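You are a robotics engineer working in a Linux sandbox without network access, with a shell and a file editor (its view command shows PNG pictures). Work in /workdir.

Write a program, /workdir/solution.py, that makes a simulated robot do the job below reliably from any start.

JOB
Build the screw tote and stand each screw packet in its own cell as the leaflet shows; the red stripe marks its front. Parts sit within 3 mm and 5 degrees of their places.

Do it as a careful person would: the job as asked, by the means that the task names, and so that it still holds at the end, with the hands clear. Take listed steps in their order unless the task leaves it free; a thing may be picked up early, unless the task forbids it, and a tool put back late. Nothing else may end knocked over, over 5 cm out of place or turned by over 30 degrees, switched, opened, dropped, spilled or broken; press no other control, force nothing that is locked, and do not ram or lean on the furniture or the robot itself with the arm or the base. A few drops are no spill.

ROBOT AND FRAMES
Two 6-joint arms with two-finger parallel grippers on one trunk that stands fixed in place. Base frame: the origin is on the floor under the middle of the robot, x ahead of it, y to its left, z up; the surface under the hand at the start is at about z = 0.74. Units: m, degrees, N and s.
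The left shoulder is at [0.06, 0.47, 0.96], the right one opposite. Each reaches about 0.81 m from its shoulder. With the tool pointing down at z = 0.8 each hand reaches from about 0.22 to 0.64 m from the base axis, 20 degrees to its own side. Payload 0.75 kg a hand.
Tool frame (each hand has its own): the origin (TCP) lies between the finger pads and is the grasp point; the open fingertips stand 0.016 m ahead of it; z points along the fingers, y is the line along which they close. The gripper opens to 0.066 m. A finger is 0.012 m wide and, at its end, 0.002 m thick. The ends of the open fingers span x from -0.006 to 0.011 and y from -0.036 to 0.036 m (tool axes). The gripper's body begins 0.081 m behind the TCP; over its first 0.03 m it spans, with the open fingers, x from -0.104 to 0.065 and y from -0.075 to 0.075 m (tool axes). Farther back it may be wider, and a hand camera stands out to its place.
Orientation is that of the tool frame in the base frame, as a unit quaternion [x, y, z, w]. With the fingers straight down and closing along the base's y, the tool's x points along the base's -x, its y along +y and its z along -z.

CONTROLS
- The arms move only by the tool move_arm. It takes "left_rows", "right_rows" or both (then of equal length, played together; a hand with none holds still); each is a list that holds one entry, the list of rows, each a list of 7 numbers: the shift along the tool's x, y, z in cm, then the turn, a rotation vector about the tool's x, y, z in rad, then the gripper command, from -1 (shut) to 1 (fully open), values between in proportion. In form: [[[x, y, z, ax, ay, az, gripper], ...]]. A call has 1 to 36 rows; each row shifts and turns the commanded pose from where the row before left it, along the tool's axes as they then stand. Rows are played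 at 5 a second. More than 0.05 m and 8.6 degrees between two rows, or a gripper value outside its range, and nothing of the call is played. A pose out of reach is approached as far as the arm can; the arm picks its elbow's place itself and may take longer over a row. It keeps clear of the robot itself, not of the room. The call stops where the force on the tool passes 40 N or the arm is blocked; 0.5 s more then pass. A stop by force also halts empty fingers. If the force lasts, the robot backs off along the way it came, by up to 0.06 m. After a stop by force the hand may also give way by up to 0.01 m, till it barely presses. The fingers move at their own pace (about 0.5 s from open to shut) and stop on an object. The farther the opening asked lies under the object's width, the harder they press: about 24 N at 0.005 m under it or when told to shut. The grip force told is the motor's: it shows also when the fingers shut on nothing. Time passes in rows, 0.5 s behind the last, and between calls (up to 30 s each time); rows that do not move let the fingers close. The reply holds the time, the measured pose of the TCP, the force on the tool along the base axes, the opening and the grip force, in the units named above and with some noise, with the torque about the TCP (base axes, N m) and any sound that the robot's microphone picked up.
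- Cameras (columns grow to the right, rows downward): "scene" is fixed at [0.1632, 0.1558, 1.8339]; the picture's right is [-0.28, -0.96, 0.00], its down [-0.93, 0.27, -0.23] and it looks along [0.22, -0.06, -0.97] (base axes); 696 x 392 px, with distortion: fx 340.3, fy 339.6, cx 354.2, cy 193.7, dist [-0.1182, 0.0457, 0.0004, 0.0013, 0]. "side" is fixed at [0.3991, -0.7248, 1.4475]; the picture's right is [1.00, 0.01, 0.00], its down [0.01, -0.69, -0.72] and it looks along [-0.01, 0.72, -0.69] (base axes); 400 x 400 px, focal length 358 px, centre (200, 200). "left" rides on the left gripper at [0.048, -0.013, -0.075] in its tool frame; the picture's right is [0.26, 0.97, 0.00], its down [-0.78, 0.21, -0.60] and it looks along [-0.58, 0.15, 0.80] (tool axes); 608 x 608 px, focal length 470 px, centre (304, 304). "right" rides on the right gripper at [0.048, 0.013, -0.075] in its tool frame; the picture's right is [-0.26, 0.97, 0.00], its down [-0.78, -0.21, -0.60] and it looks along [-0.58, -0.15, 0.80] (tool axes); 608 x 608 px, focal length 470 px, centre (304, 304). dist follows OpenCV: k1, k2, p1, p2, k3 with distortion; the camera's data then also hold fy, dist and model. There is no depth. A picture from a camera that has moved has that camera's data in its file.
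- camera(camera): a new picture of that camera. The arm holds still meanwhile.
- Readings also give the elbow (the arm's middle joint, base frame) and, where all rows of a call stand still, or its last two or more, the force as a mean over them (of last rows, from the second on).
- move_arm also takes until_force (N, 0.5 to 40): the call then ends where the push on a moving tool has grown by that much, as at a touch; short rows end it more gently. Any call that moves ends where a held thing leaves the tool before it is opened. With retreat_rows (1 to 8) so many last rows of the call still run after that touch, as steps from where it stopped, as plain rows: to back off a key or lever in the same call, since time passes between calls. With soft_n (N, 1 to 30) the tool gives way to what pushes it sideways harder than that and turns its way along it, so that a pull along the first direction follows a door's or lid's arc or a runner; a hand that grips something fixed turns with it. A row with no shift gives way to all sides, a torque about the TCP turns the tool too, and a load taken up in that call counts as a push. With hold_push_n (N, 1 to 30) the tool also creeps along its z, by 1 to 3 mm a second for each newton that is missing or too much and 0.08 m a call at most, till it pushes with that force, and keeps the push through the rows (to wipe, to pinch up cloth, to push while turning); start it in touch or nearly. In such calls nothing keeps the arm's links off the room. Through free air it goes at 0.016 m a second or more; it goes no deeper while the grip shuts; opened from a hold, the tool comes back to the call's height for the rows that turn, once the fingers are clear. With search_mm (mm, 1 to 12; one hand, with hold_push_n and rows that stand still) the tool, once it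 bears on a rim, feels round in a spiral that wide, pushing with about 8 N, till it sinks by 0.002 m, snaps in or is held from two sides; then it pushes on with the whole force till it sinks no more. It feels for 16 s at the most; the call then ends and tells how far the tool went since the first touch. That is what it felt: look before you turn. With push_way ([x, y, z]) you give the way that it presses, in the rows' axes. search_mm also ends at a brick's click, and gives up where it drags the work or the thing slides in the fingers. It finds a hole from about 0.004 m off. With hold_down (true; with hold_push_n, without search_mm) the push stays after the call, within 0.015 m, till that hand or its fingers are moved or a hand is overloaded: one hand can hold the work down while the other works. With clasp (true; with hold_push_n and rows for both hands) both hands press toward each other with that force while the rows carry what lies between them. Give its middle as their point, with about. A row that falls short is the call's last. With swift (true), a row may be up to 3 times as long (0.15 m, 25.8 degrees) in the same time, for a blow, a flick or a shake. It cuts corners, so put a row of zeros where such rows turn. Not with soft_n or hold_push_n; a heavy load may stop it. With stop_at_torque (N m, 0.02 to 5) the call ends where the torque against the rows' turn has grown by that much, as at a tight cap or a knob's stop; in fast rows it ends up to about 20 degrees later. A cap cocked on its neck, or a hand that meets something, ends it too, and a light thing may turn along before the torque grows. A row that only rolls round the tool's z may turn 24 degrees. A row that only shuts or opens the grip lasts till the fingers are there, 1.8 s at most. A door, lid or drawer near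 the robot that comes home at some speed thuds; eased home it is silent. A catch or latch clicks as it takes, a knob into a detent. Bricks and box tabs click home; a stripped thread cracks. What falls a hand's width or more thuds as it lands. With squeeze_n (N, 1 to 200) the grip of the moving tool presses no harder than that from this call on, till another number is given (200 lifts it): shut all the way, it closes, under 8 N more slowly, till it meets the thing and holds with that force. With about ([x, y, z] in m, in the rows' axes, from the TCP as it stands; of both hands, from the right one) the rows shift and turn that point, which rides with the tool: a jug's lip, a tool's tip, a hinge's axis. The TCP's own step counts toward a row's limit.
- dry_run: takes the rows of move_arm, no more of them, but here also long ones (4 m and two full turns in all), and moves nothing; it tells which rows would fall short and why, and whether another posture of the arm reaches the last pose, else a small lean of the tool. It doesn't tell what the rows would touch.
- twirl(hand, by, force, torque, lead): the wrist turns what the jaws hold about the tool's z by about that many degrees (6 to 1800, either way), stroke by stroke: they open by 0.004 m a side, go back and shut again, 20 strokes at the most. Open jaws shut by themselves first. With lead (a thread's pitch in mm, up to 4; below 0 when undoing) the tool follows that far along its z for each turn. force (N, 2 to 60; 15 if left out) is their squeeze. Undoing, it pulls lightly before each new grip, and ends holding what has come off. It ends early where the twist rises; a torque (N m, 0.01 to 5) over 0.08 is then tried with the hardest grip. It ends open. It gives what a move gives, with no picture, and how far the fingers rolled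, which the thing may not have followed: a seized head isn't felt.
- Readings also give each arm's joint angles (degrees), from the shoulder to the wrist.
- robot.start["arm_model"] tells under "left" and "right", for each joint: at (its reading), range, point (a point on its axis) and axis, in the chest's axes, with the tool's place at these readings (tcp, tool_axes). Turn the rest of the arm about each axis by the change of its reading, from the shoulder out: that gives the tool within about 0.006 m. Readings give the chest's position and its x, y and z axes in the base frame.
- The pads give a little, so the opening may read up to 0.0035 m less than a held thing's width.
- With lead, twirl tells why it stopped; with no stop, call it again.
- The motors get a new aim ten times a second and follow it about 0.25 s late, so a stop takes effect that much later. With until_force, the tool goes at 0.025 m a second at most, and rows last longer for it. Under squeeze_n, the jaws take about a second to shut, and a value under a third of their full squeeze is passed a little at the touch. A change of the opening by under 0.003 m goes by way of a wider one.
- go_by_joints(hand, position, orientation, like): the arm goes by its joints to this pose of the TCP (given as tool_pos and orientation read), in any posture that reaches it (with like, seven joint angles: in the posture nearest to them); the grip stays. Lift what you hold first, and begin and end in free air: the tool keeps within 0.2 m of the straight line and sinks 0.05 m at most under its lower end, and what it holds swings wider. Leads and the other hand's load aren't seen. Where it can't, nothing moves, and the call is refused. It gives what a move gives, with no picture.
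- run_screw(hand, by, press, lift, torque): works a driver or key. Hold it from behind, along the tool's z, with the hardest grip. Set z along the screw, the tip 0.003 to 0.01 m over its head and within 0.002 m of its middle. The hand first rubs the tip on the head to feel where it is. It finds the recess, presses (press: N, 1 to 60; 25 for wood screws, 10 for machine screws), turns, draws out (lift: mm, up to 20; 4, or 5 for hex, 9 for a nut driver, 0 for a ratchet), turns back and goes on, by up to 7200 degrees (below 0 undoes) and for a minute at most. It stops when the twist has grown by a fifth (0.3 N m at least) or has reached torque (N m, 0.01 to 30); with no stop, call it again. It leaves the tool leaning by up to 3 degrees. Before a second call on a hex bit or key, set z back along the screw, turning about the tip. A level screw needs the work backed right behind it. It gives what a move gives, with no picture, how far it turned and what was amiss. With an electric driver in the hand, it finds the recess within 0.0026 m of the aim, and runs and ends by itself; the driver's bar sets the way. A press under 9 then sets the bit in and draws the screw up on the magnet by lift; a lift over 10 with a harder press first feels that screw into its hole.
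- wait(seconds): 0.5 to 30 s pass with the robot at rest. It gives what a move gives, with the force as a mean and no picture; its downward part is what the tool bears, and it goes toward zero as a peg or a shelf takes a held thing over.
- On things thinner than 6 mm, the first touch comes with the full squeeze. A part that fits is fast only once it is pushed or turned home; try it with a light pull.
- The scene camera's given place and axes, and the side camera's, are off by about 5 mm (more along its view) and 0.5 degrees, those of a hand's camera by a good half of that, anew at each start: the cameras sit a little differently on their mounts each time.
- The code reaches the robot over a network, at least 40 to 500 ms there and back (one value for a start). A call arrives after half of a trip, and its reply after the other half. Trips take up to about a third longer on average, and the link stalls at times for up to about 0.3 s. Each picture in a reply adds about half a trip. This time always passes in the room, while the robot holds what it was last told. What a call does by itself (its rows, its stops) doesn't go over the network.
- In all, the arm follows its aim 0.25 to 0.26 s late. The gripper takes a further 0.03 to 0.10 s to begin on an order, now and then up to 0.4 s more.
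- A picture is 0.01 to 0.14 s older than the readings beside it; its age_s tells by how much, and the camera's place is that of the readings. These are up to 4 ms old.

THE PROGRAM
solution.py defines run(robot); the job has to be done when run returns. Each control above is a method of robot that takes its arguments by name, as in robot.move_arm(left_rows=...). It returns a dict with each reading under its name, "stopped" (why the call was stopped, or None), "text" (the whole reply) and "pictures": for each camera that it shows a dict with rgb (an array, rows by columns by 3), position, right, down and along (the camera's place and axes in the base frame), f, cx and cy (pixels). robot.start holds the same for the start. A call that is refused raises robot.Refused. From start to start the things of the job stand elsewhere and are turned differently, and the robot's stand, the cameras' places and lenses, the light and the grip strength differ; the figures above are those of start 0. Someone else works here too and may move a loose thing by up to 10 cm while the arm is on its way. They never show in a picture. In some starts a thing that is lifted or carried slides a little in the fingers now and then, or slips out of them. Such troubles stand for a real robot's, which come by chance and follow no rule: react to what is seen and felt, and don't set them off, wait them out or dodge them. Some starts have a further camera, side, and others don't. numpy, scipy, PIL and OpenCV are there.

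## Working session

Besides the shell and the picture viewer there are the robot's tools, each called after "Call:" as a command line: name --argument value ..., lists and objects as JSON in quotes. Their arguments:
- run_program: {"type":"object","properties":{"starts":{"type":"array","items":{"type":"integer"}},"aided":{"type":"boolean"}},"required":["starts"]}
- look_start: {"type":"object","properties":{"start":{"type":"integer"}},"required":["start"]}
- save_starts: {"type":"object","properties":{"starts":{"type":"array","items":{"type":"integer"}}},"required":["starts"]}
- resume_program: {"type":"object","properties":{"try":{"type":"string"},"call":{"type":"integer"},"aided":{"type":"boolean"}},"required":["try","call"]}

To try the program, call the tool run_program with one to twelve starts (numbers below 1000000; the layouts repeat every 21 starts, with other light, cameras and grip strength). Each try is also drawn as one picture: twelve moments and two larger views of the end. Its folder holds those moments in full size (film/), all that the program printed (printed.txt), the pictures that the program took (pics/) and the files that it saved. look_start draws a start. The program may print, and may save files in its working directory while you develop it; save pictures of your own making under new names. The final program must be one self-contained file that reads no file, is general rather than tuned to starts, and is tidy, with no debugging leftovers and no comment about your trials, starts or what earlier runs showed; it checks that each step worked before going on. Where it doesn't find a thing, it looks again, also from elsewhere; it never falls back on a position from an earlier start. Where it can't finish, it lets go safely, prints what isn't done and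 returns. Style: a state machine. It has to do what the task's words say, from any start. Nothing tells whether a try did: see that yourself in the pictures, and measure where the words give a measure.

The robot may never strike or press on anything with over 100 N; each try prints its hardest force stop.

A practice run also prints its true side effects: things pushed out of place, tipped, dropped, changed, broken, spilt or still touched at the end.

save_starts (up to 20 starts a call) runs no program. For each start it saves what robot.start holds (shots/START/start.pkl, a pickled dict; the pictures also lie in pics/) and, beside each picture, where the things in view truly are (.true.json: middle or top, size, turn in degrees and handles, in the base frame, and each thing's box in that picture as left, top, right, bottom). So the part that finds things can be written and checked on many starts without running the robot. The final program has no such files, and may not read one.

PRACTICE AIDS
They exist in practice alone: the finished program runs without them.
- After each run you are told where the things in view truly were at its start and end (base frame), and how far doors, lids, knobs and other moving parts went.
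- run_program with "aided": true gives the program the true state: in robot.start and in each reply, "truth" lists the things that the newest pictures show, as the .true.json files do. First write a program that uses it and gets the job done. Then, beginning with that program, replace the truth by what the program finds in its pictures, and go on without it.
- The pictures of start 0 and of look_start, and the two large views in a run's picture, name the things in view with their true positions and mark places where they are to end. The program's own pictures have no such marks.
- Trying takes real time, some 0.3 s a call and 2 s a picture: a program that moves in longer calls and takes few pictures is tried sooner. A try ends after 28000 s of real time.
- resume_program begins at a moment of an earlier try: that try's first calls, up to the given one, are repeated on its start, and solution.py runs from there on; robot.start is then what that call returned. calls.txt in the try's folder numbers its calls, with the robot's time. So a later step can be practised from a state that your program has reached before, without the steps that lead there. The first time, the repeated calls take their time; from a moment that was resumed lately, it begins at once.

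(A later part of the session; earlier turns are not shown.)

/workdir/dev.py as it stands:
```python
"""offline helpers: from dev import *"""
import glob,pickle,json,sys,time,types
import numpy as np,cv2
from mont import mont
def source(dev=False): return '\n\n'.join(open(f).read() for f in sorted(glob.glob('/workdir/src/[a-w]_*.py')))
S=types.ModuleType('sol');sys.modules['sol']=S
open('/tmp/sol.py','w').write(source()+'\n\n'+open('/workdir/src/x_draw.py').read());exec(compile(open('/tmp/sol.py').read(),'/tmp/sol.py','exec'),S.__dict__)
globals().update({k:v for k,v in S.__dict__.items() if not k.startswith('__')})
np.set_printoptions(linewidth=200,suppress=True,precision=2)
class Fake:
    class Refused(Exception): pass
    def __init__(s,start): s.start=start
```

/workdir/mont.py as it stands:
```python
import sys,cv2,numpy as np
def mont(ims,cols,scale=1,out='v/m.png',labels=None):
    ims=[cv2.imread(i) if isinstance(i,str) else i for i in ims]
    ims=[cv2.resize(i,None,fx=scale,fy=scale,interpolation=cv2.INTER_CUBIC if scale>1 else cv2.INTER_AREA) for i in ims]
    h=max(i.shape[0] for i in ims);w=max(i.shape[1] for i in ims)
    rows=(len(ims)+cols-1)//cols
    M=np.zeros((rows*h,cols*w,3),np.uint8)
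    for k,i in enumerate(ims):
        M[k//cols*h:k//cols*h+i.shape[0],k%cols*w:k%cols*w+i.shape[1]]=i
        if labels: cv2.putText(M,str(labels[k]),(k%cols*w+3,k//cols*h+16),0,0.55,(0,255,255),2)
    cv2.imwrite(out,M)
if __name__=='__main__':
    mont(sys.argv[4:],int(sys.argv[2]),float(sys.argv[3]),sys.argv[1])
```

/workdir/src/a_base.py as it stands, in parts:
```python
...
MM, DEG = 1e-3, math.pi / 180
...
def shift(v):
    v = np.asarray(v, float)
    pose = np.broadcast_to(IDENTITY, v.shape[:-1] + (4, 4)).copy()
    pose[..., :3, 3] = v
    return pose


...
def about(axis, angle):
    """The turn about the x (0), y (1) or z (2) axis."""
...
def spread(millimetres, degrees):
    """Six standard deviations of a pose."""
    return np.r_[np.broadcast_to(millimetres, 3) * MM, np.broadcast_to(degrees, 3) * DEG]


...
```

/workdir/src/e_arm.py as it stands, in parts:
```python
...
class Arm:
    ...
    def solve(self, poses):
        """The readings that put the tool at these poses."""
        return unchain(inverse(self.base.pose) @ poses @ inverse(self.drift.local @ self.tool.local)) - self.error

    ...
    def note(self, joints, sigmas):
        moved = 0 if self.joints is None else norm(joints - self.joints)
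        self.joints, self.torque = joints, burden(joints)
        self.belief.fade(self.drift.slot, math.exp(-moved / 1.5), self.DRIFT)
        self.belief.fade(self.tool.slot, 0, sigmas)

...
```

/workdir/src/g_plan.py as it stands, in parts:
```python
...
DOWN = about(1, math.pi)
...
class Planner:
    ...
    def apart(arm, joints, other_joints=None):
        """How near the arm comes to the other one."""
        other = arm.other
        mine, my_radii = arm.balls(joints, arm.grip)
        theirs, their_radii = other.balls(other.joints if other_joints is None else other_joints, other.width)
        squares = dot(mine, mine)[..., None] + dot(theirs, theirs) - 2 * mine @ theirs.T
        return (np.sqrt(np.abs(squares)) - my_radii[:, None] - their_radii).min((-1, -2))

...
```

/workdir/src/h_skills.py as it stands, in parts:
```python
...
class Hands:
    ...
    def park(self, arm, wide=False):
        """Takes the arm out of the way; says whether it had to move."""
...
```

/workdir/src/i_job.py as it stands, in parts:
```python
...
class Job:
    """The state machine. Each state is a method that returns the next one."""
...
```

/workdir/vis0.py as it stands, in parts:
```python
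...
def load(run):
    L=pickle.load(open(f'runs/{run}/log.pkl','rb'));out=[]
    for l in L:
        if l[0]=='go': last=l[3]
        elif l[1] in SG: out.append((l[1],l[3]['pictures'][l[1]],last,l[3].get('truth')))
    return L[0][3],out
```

```bash
cd /workdir && cat > t1.py <<'E'
from dev import *
for s in range(20):
    st=pickle.load(open(f'shots/{s}/start.pkl','rb'));j=Job(Fake(st));o=[]
    for a in j.room.arms:
        def fo(path,free=True,a=a): a.note(path[-1],spread(.1,.1));o.append(len(path))
        a.follow=fo;ap=j.planner.apart(a,a.joints);t=time.time();o+=[j.hands.park(a,True),round(float(ap),3),round(time.time()-t,2)]
    print(s,o)
a=j.room.arms[0];print(a.solve(shift([.2,.67,1.05])@about(2,55*DEG)@DOWN)/DEG)
E
python3 t1.py
```

```text
0 [False, 0.024, 0.89, False, 0.024, 0.75]
1 [False, 0.176, 0.76, False, 0.176, 0.71]
2 [False, 0.192, 0.89, False, 0.192, 0.76]
3 [False, 0.223, 0.79, False, 0.223, 0.97]
4 [False, 0.168, 0.89, False, 0.168, 0.79]
5 [False, 0.179, 0.84, False, 0.179, 0.73]
6 [False, 0.202, 0.86, False, 0.202, 0.6]
7 [False, 0.209, 0.91, False, 0.209, 0.6]
8 [False, 0.167, 0.85, False, 0.167, 0.8]
9 [False, 0.182, 0.69, False, 0.182, 0.68]
10 [False, 0.203, 0.65, False, 0.203, 0.72]
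11 [False, 0.166, 0.59, False, 0.166, 0.76]
12 [False, 0.236, 0.78, False, 0.236, 0.64]
13 [False, 0.219, 0.79, False, 0.219, 0.64]
14 [False, 0.181, 1.01, False, 0.181, 0.77]
15 [False, 0.181, 0.88, False, 0.181, 0.89]
16 [False, 0.166, 0.8, False, 0.166, 0.91]
17 [False, 0.142, 0.78, False, 0.142, 0.7]
18 [False, 0.232, 0.53, False, 0.232, 0.69]
19 [False, 0.161, 0.69, False, 0.161, 0.58]
[ 55.01 -21.71 113.82  -0.    87.89   0.01]
```

```bash
cd /workdir && wc -l src/*.py && cat src/a_base.py src/b_parts.py src/c_belief.py
```

```text
  113 src/a_base.py
  200 src/b_parts.py
  146 src/c_belief.py
  319 src/d_vision.py
  243 src/e_arm.py
  236 src/f_room.py
  236 src/g_plan.py
  157 src/h_skills.py
  175 src/i_job.py
   26 src/x_draw.py
   66 src/y_log.py
 1917 total
"""Builds the screw tote and stands each screw packet in the cell that the leaflet gives it.

One Kalman filter holds the poses of all things together with the errors of both arms and all
cameras, and is fed by fitting the known edges of the parts to the pictures. Grasps, views and
paths are planned against that model. A state machine (class Job) runs the work.
"""
import collections
import contextlib
import functools
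import itertools
import math

import cv2
import numpy as np
from scipy.spatial.transform import Rotation

MM, DEG = 1e-3, math.pi / 180
TABLE_Z = 0.74
X, Y, Z = np.eye(3)
IDENTITY = np.eye(4)
RANDOM = np.random.default_rng(0)
norm = np.linalg.norm


class Trouble(Exception):
    """A step did not work."""


# ---------------------------------------------------------------------------------------------
# Poses: 4 x 4 matrices, or arrays of them
# ---------------------------------------------------------------------------------------------

def unit(v):
    return v / (norm(v, axis=-1, keepdims=True) + 1e-12)


def dot(a, b):
    return np.einsum('...i,...i->...', a, b)


def shift(v):
    v = np.asarray(v, float)
    pose = np.broadcast_to(IDENTITY, v.shape[:-1] + (4, 4)).copy()
    pose[..., :3, 3] = v
    return pose


def turn(rotation_vector):
    v = np.array(rotation_vector, float)
    pose = shift(0 * v)
    pose[..., :3, :3] = Rotation.from_rotvec(v.reshape(-1, 3)).as_matrix().reshape(v.shape + (3,))
    return pose


def about(axis, angle):
    """The turn about the x (0), y (1) or z (2) axis."""
    pose = np.broadcast_to(IDENTITY, np.shape(angle) + (4, 4)).copy()
    i, j = (axis + 1) % 3, (axis + 2) % 3
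    pose[..., i, i] = pose[..., j, j] = np.cos(angle)
    pose[..., j, i] = np.sin(angle)
    pose[..., i, j] = -pose[..., j, i]
    return pose


def motion(six):
    """The pose made of a shift and a rotation vector."""
    pose = turn(six[..., 3:])
    pose[..., :3, 3] = six[..., :3]
    return pose


def inverse(pose):
    return np.linalg.inv(pose)


def offset(start, end):
    """The shift and rotation vector, in the axes of start, that lead to end."""
    step = inverse(start) @ end
    return np.concatenate([step[..., :3, 3], Rotation.from_matrix(step[..., :3, :3]).as_rotvec()], -1)


def rotate(pose, vectors):
    return vectors @ np.swapaxes(pose[..., :3, :3], -1, -2)


def carry(pose, points):
    return rotate(pose, points) + (pose[..., None, :3, 3] if np.ndim(points) > 1 else pose[..., :3, 3])


def adjoint(pose):
    """Maps a small motion in the axes of pose to the same motion in the outer axes."""
    out = np.zeros((6, 6))
    x, y, z = pose[:3, 3]
    out[:3, :3] = out[3:, 3:] = pose[:3, :3]
    out[:3, 3:] = np.array([[0, -z, y], [z, 0, -x], [-y, x, 0]]) @ pose[:3, :3]
    return out


def raised(pose, height):
    return shift(np.multiply.outer(height, Z)) @ pose


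def heading(pose):
    return math.atan2(pose[1, 0], pose[0, 0])


def spread(millimetres, degrees):
    """Six standard deviations of a pose."""
    return np.r_[np.broadcast_to(millimetres, 3) * MM, np.broadcast_to(degrees, 3) * DEG]


def grid(*axes):
    return np.array(list(itertools.product(*axes)), float)
# ---------------------------------------------------------------------------------------------
# The kit: shapes (given in mm) and their places on the tote's floor
# ---------------------------------------------------------------------------------------------

# Lowest hue, highest hue and least saturation of each material.
TINTS = {'red': (-14, 13, .45), 'orange': (15, 33, .6), 'yellow': (41, 68, .5), 'green': (95, 160, .28),
         'blue': (205, 238, .33), 'purple': (248, 300, .28), 'pine': (31, 62, .25), 'brown': (15, 34, .27),
         'wood': (15, 55, .27)}
COLOURS = tuple(TINTS)[:6]
HALF_TURN = about(2, math.pi)


def rectangle(half_x, half_y, x=0, y=0):
    return [(x - half_x, y - half_y), (x + half_x, y - half_y), (x + half_x, y + half_y), (x - half_x, y + half_y)]


def circle(radius, x=0, y=0):
    return [(x + radius * math.cos(a), y + radius * math.sin(a)) for a in np.arange(10) * 36 * DEG]


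def mirrored(right_half):
    return list(right_half) + [(-x, y) for x, y in reversed(right_half)]


class Shape:
    """Edges to fit, tinted points to recognise, boxes to keep clear of and spots to pinch."""

    def __init__(self, kind, tint, symmetries=(), step=5):
        self.kind, self.tint, self.step = kind, tint, step
        self.turns = [IDENTITY, *symmetries]
        self.edges = np.zeros((0, 4, 3))    # point, tangent and the normals of the two faces
        self.radius = np.zeros(0)           # of the outline of a round peg
        self.segment = np.zeros(0, int)
        self.boxes = np.zeros((0, 2, 3))    # middle and half size
        self.paint = np.zeros((0, 3))
        self.paint_tint = np.zeros(0, int)
        self.pinches = []

    def edge(self, a, b, normal_a, normal_b, radius=0):
        a, b = np.array(a, float), np.array(b, float)
        length = norm(b - a)
        count = max(round(length / self.step), min(3, round(length / 2.5)), 1)
        rows = [[(a + (b - a) * (i + .7) / (count + .4)) * MM, unit(b - a), normal_a, normal_b] for i in range(count)]
        self.edges = np.concatenate([self.edges, rows])
        self.radius = np.r_[self.radius, [radius * MM] * count]
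        self.segment = np.r_[self.segment, [self.segment.max(initial=-1) + 1] * count]

    def prism(self, outline, low, high, axes=(X, Y, Z), caps=(-1, 1), sides=True):
        """The edges of an outline (anticlockwise; a hole's clockwise) drawn out along the third axis."""
        corners, up = np.array(outline, float) @ np.array(axes[:2]), axes[2]
        for a, b, c in zip(corners, np.roll(corners, -1, 0), np.roll(corners, -2, 0)):
            out, next_out = np.cross(unit(b - a), up), np.cross(unit(c - b), up)
            for cap in caps:
                level = up * (high if cap > 0 else low)
                self.edge(a + level, b + level, cap * up, out)
            if sides and np.cross(out, next_out) @ up > .9:
                self.edge(b + up * low, b + up * high, out, next_out)
        return self

    def hole(self, outline, low, high, caps=(1,), axes=(X, Y, Z)):
        return self.prism(outline[::-1], low, high, axes, caps, sides=False)

    def tinted(self, points, tint):
        self.paint = np.concatenate([self.paint, points * MM])
        self.paint_tint = np.r_[self.paint_tint, [list(TINTS).index(tint)] * len(points)]
        return self

    def box(self, half_x, half_y, low, high, y=0, painted=True):
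        middle, half = np.array([0, y, (low + high) / 2]), np.array([half_x, half_y, (high - low) / 2])
        self.boxes = np.concatenate([self.boxes, [[middle * MM, half * MM]]])
        counts = np.round(np.sqrt(half / 1.8)).astype(int)
        points = middle + half * grid(*[(2 * np.arange(n) + 1) / n - 1 for n in counts])
        return self.tinted(points, self.tint) if painted else self

    def block(self, half_x, half_y, low, high, caps=(-1, 1)):
        return self.prism(rectangle(half_x, half_y), low, high, caps=caps).box(half_x, half_y, low, high)

    def pinch(self, points, closing, width, cost=0.0):
        self.pinches += [(np.array(p) * MM, closing, width * MM, cost) for p in points]
        return self

    def add(self, other, at):
        edges = other.edges.copy()
        edges[:, 0] += at
        self.edges = np.concatenate([self.edges, edges])
        self.radius = np.r_[self.radius, other.radius]
        self.segment = np.r_[self.segment, other.segment + self.segment.max(initial=-1) + 1]
        self.boxes = np.concatenate([self.boxes, other.boxes + [at, 0 * at]])
        return self.tinted((other.paint[other.paint[:, 2] > other.middle[2]] + at) / MM, other.tint)

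    def corners(self):
        return (self.boxes[:, :1] + self.boxes[:, 1:] * grid(*[(-1, 1)] * 3)).reshape(-1, 3)

    def middle(self):
        return (self.corners.min(0) + self.corners.max(0)) / 2

    def size(self):
        return norm(self.corners - self.middle, axis=1).max()

    def symmetries(self):
        return shift(self.middle) @ np.array(self.turns) @ shift(-self.middle)

    def resting(self, attitude, spot, level=TABLE_Z):
        """The pose with this attitude whose middle is over the spot and whose foot is on the level."""
        height = level - rotate(attitude, self.corners - self.middle)[..., 2].min(-1)
        return shift(spot * [1, 1, 0] + np.multiply.outer(height, Z)) @ attitude @ shift(-self.middle)


POST_X, POST_Y, SLOT_X, CELL_X, CELL_Y = 107, 62, 33, 65.7, 29
TENON, POST_TOP, PEG_TOP, SLOT_DEPTH, RACK_FOOT, RACK_PITCH = 13.7, 44.3, 63.3, 9, 8, 40
HOLDER_HOLES, HOLDER_HEIGHT = (-82.5, -27.5, 27.5, 82.5), 20
UPRIGHT = (X, Z, -Y)
ANY_WAY_UP = [about(axis, math.pi) for axis in range(3)]


def floor_shape():
    shape = Shape('floor', 'pine', step=7).prism(rectangle(125, 80), -14, 0, caps=(1,)).box(125, 80, -18, 0)
    for x, y in grid((-POST_X, POST_X), (-POST_Y, POST_Y)):
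        shape.hole(rectangle(7.3, 7.3, x, y), 0, 0)
    for x in (-SLOT_X, SLOT_X):
        shape.hole(rectangle(3.3, 58.5, x), 0, 0)
    for a, b in itertools.pairwise([(-40, -80, 0), (-40, -69, 0), (40, -69, 0), (40, -80, 0)]):
        shape.edge(a, b, Z, Z)
    for y in (0, 20, 38):
        shape.pinch({(0, -y, -1.5), (0, y, -1.5)}, X, 2 * SLOT_X - 6.6, y / 200)
    return shape.tinted(grid(range(-35, 36, 10), (-77, -75, -73), [0]), 'red')


def post_shape():
    """The grooves face +x and +y."""
    gap, root = 3.5, 6
    body = [(-11, -11), (11, -11), (11, -gap), (root, -gap), (root, gap), (11, gap),
            (11, 11), (gap, 11), (gap, root), (-gap, root), (-gap, 11), (-11, 11)]
    shape = Shape('post', 'brown', step=4).prism(body, 0, POST_TOP).box(11, 11, 0, POST_TOP)
    shape.block(7, 7, -TENON, 0, caps=(-1,)).box(2.8, 2.8, POST_TOP, PEG_TOP)
    for radius in (-4, 4):
        shape.edge((0, 0, POST_TOP), (0, 0, PEG_TOP - 2), 0 * Z, 0 * Z, radius)
    for closing in (X, Y):
        shape.pinch([(0, 0, 30)], closing, 22).pinch([(0, 0, 38), (0, 0, 8)], closing, 22, .6)
    for angle in np.arange(0, 180, 22.5) * DEG:
        shape.pinch([(0, 0, POST_TOP + 8)], rotate(about(2, angle), X), 8, 3)
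    return shape


def board_shape(kind, tint, half, height, top=(), symmetries=ANY_WAY_UP):
    outline = mirrored([(half - 3, 0), (half, 3), (half, height - 3), (half - 3, height), *top])
    shape = Shape(kind, tint, symmetries).prism(outline, -3, 3, UPRIGHT, sides=False).box(half, 3, 0, height)
    for x in np.arange(13 if top else 0, half - 8, 15):
        shape.pinch({(side * x, 0, z) for side in (-1, 1) for z in (13, height - 13)}, Y, 6, (x / 45) ** 2)
    return shape


def handle_shape():
    outline = mirrored([(29.7, 0), (29.7, 22), (36.3, 22), (36.3, 0), (100, 0), (103, 3), (103, 44), (93, 44),
                        (63, 106), (49, 116)])
    shape = Shape('handle', 'brown', [HALF_TURN]).prism(outline, -3, 3, UPRIGHT, sides=False)
    for y, (z, normal) in itertools.product((-3, 3), ((73, Z), (98, -Z))):
        shape.edge((-28, y, z), (28, y, z), Y * y / 3, normal)
    shape.box(103, 3, 0, 44).box(85, 3, 44, 73).box(70, 3, 73, 98, painted=False).box(58, 3, 98, 116)
    shape.pinch([(0, 0, 104)], Y, 6).pinch([(-30, 0, 104), (30, 0, 104)], Y, 6, .6)
    return shape.pinch([(side * x, 0, z) for side in (-1, 1) for x, z in ((56, 88), (70, 58), (88, 25))], Y, 6, 2)


def rail_shape():
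    shape = Shape('rail', 'brown', ANY_WAY_UP).block(74, 11, 0, 16)
    for x in (-POST_Y, POST_Y):
        shape.hole(circle(4.8, x), 0, 16, caps=(-1, 1))
    for x in (0, -20, 20, -45, 45):
        shape.pinch([(x, 0, 8)], Y, 22, (x / 35) ** 2).pinch([(x, 0, 8)], Z, 16, (x / 35) ** 2)
    return shape


def packet_shape(colour):
    """The label faces -y."""
    shape = Shape('packet', colour).block(26, 21, 0, 66)
    shape.pinch([(0, y, 59) for y in (-9, 9)], X, 52, .5).pinch([(0, y, 54) for y in (-9, 9)], X, 52, .3)
    for z in (14, 33, 52):
        shape.pinch([(0, 0, z)], X, 52).pinch([(0, 0, z)], Y, 42)
    return shape


def holder_shape():
    shape = Shape('holder', 'pine', [HALF_TURN], step=7).block(105, 20, 0, HOLDER_HEIGHT)
    for x in HOLDER_HOLES:
        shape.hole(rectangle(8, 8, x), 0, HOLDER_HEIGHT)
    return shape.pinch([(0, 0, 10)], Y, 40).pinch([(-40, 0, 10), (40, 0, 10)], Y, 40, 1)


FLOOR, POST, HANDLE, RAIL, HOLDER = floor_shape(), post_shape(), handle_shape(), rail_shape(), holder_shape()
LONG_WALL, SHORT_WALL = board_shape('long wall', 'pine', 100.5, 44), board_shape('short wall', 'pine', 55.5, 44)
DIVIDER = board_shape('divider', 'brown', 58, 53, [(3.3, 53), (3.3, 30)], [HALF_TURN])
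PACKETS = {colour: packet_shape(colour) for colour in COLOURS}
RACK = Shape('rack', 'wood').box(50, 136, 0, 23)
RACK_SLOTS = [(shape, np.array([0, (i - 3) * RACK_PITCH, RACK_FOOT]) * MM) for i, shape in
              enumerate([LONG_WALL, LONG_WALL, SHORT_WALL, SHORT_WALL, DIVIDER, DIVIDER, HANDLE])]
FULL_RACK = functools.reduce(lambda rack, slot: rack.add(*slot), RACK_SLOTS, Shape('rack', 'wood').add(RACK, 0 * Z))
# ---------------------------------------------------------------------------------------------
# What is believed about the room and the robot: an extended Kalman filter over a tree of frames
# ---------------------------------------------------------------------------------------------

class Belief:
    def __init__(self):
        self.mean = np.zeros(0)
        self.cov = np.zeros((0, 0))

    def add(self, sigmas):
        start = len(self.mean)
        self.mean = np.r_[self.mean, np.zeros(6)]
        self.cov = np.pad(self.cov, (0, 6))
        self.cov[start:, start:] = np.diag(sigmas ** 2)
        return slice(start, start + 6)

    def fade(self, slot, keep, sigmas):
        """Keeps that share of what is known of a variable."""
        self.mean[slot] *= keep
        self.cov[slot] *= keep
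        self.cov[:, slot] *= keep
        self.cov[slot, slot] += np.diag(sigmas ** 2) * (1 - keep ** 2)

    def measure(self, jacobian, residual, sigmas):
        cross = self.cov @ jacobian.T
        gain = cross @ np.linalg.inv(jacobian @ cross + np.diag(np.square(sigmas)))
        self.mean += gain @ residual
        self.cov -= gain @ cross.T
        self.cov = (self.cov + self.cov.T) / 2


class Frame:
    """An uncertain pose within its parent frame, or within the room where it has none."""

    def __init__(self, belief, parent, anchor, sigmas):
        self.belief, self.parent, self.anchor = belief, parent, anchor
        self.slot = belief.add(sigmas)

    @property
    def local(self):
        return self.anchor @ motion(self.belief.mean[self.slot])

    @property
    def pose(self):
        return self.parent.pose @ self.local if self.parent else self.local

    def inherited(self):
        return self.parent.jacobian() if self.parent else np.zeros((6, len(self.belief.mean)))

    def jacobian(self):
        """How the frame moves in the room with each variable of the belief."""
        out = self.inherited()
        out[:, self.slot] += adjoint(self.pose)
        return out

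    def relative_jacobian(self, other):
        return adjoint(inverse(self.pose)) @ (self.jacobian() - (other.jacobian() if other else 0))

    def doubt(self, other=None):
        """The standard deviations of the pose against another frame."""
        jacobian = self.relative_jacobian(other)
        return np.sqrt(np.abs(np.diag(jacobian @ self.belief.cov @ jacobian.T)))

    def reset(self, parent, local, sigmas):
        self.parent, self.anchor = parent, local
        self.belief.fade(self.slot, 0, sigmas)

    def attach(self, parent):
        """From now on the frame moves with this parent."""
        pose, change, belief = self.pose, self.relative_jacobian(parent), self.belief
        belief.cov[self.slot] = change @ belief.cov
        belief.cov[:, self.slot] = belief.cov @ change.T
        belief.mean[self.slot] = 0
        self.parent, self.anchor = parent, inverse(parent.pose) @ pose if parent else pose

    def loosen(self, sigmas, pivot=None):
        """Allows for a move of unknown direction, in the frame's own axes or those of a pivot."""
        root = np.diag(sigmas) if pivot is None else adjoint(inverse(self.pose) @ pivot) * sigmas
        self.belief.cov[self.slot, self.slot] += root @ root.T

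    def relabel(self, step):
        """Moves the frame by a known step in its own axes."""
        self.attach(self.parent)
        change, cov = adjoint(inverse(step)), self.belief.cov
        cov[self.slot] = change @ cov[self.slot]
        cov[:, self.slot] = cov[:, self.slot] @ change.T
        self.anchor = self.anchor @ step

    def pin(self, other, pose, sigmas, pivot=None):
        """Takes in that the frame is at this pose, which is tied to the other frame."""
        change = np.eye(6) if pivot is None else adjoint(inverse(pivot) @ self.pose)
        self.belief.measure(change @ self.relative_jacobian(other), change @ offset(self.pose, pose), sigmas)


class Thing(Frame):
    def __init__(self, belief, shape):
        super().__init__(belief, None, IDENTITY, spread(1, 1))
        self.shape = shape
        self.name = f'{shape.tint} packet' if shape.kind == 'packet' else shape.kind
        self.found = False      # its place is known at least roughly
        self.checked = False    # a hand's camera has seen it there
        self.seat = None        # its place on the tote, once it sits there
        self.facing = np.zeros({'post': 4, 'packet': 2}.get(shape.kind, 1))     # votes for each way round

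    @property
    def middle(self):
        return carry(self.pose, self.shape.middle)

    @property
    def facing_known(self):
        return len(self.facing) == 1 or self.facing[0] - self.facing[1:].max() >= 1


class Solids:
    """The boxes of some shapes at some poses."""

    def __init__(self, placed):
        placed = list(placed)
        poses = np.concatenate([pose @ shift(shape.boxes[:, 0]) for shape, pose in placed] + [np.zeros((0, 4, 4))])
        self.half = np.concatenate([shape.boxes[:, 1] for shape, _ in placed] + [np.zeros((0, 3))])
        self.middle, self.inward = poses[:, :3, 3], inverse(poses)
        self.extent = dot(np.abs(poses[:, :3, :3]), self.half[:, None])

    @classmethod
    def of(cls, things):
        return cls((thing.shape, thing.pose) for thing in things)

    def near(self, points, margin):
        return ((self.middle - self.extent < points.max(0) + margin) &
                (self.middle + self.extent > points.min(0) - margin)).all(1)

    def distance(self, points, limit=.08):
        """From each point to the nearest box, up to a limit; below zero inside one."""
        near = self.near(points, limit)
        beyond = np.abs(carry(self.inward[near], points)) - self.half[near, None]
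        outside = np.maximum(beyond, 0)
        return (np.sqrt(dot(outside, outside)) + np.minimum(beyond.max(-1), 0)).min(0, initial=limit)

    def hide(self, eye, points):
        """Which of the points lie behind a box as seen from the eye."""
        near = self.near(np.vstack([points, eye]), 0)
        start, half = carry(self.inward[near], eye)[:, None], self.half[near, None] - .3 * MM
        way = carry(self.inward[near], points) - start + 1e-12
        first, second = (-half - start) / way, (half - start) / way
        enter, leave = np.minimum(first, second).max(-1), np.maximum(first, second).min(-1)
        return (np.maximum(enter, 0) < np.minimum(leave, 1)).any(0)
```

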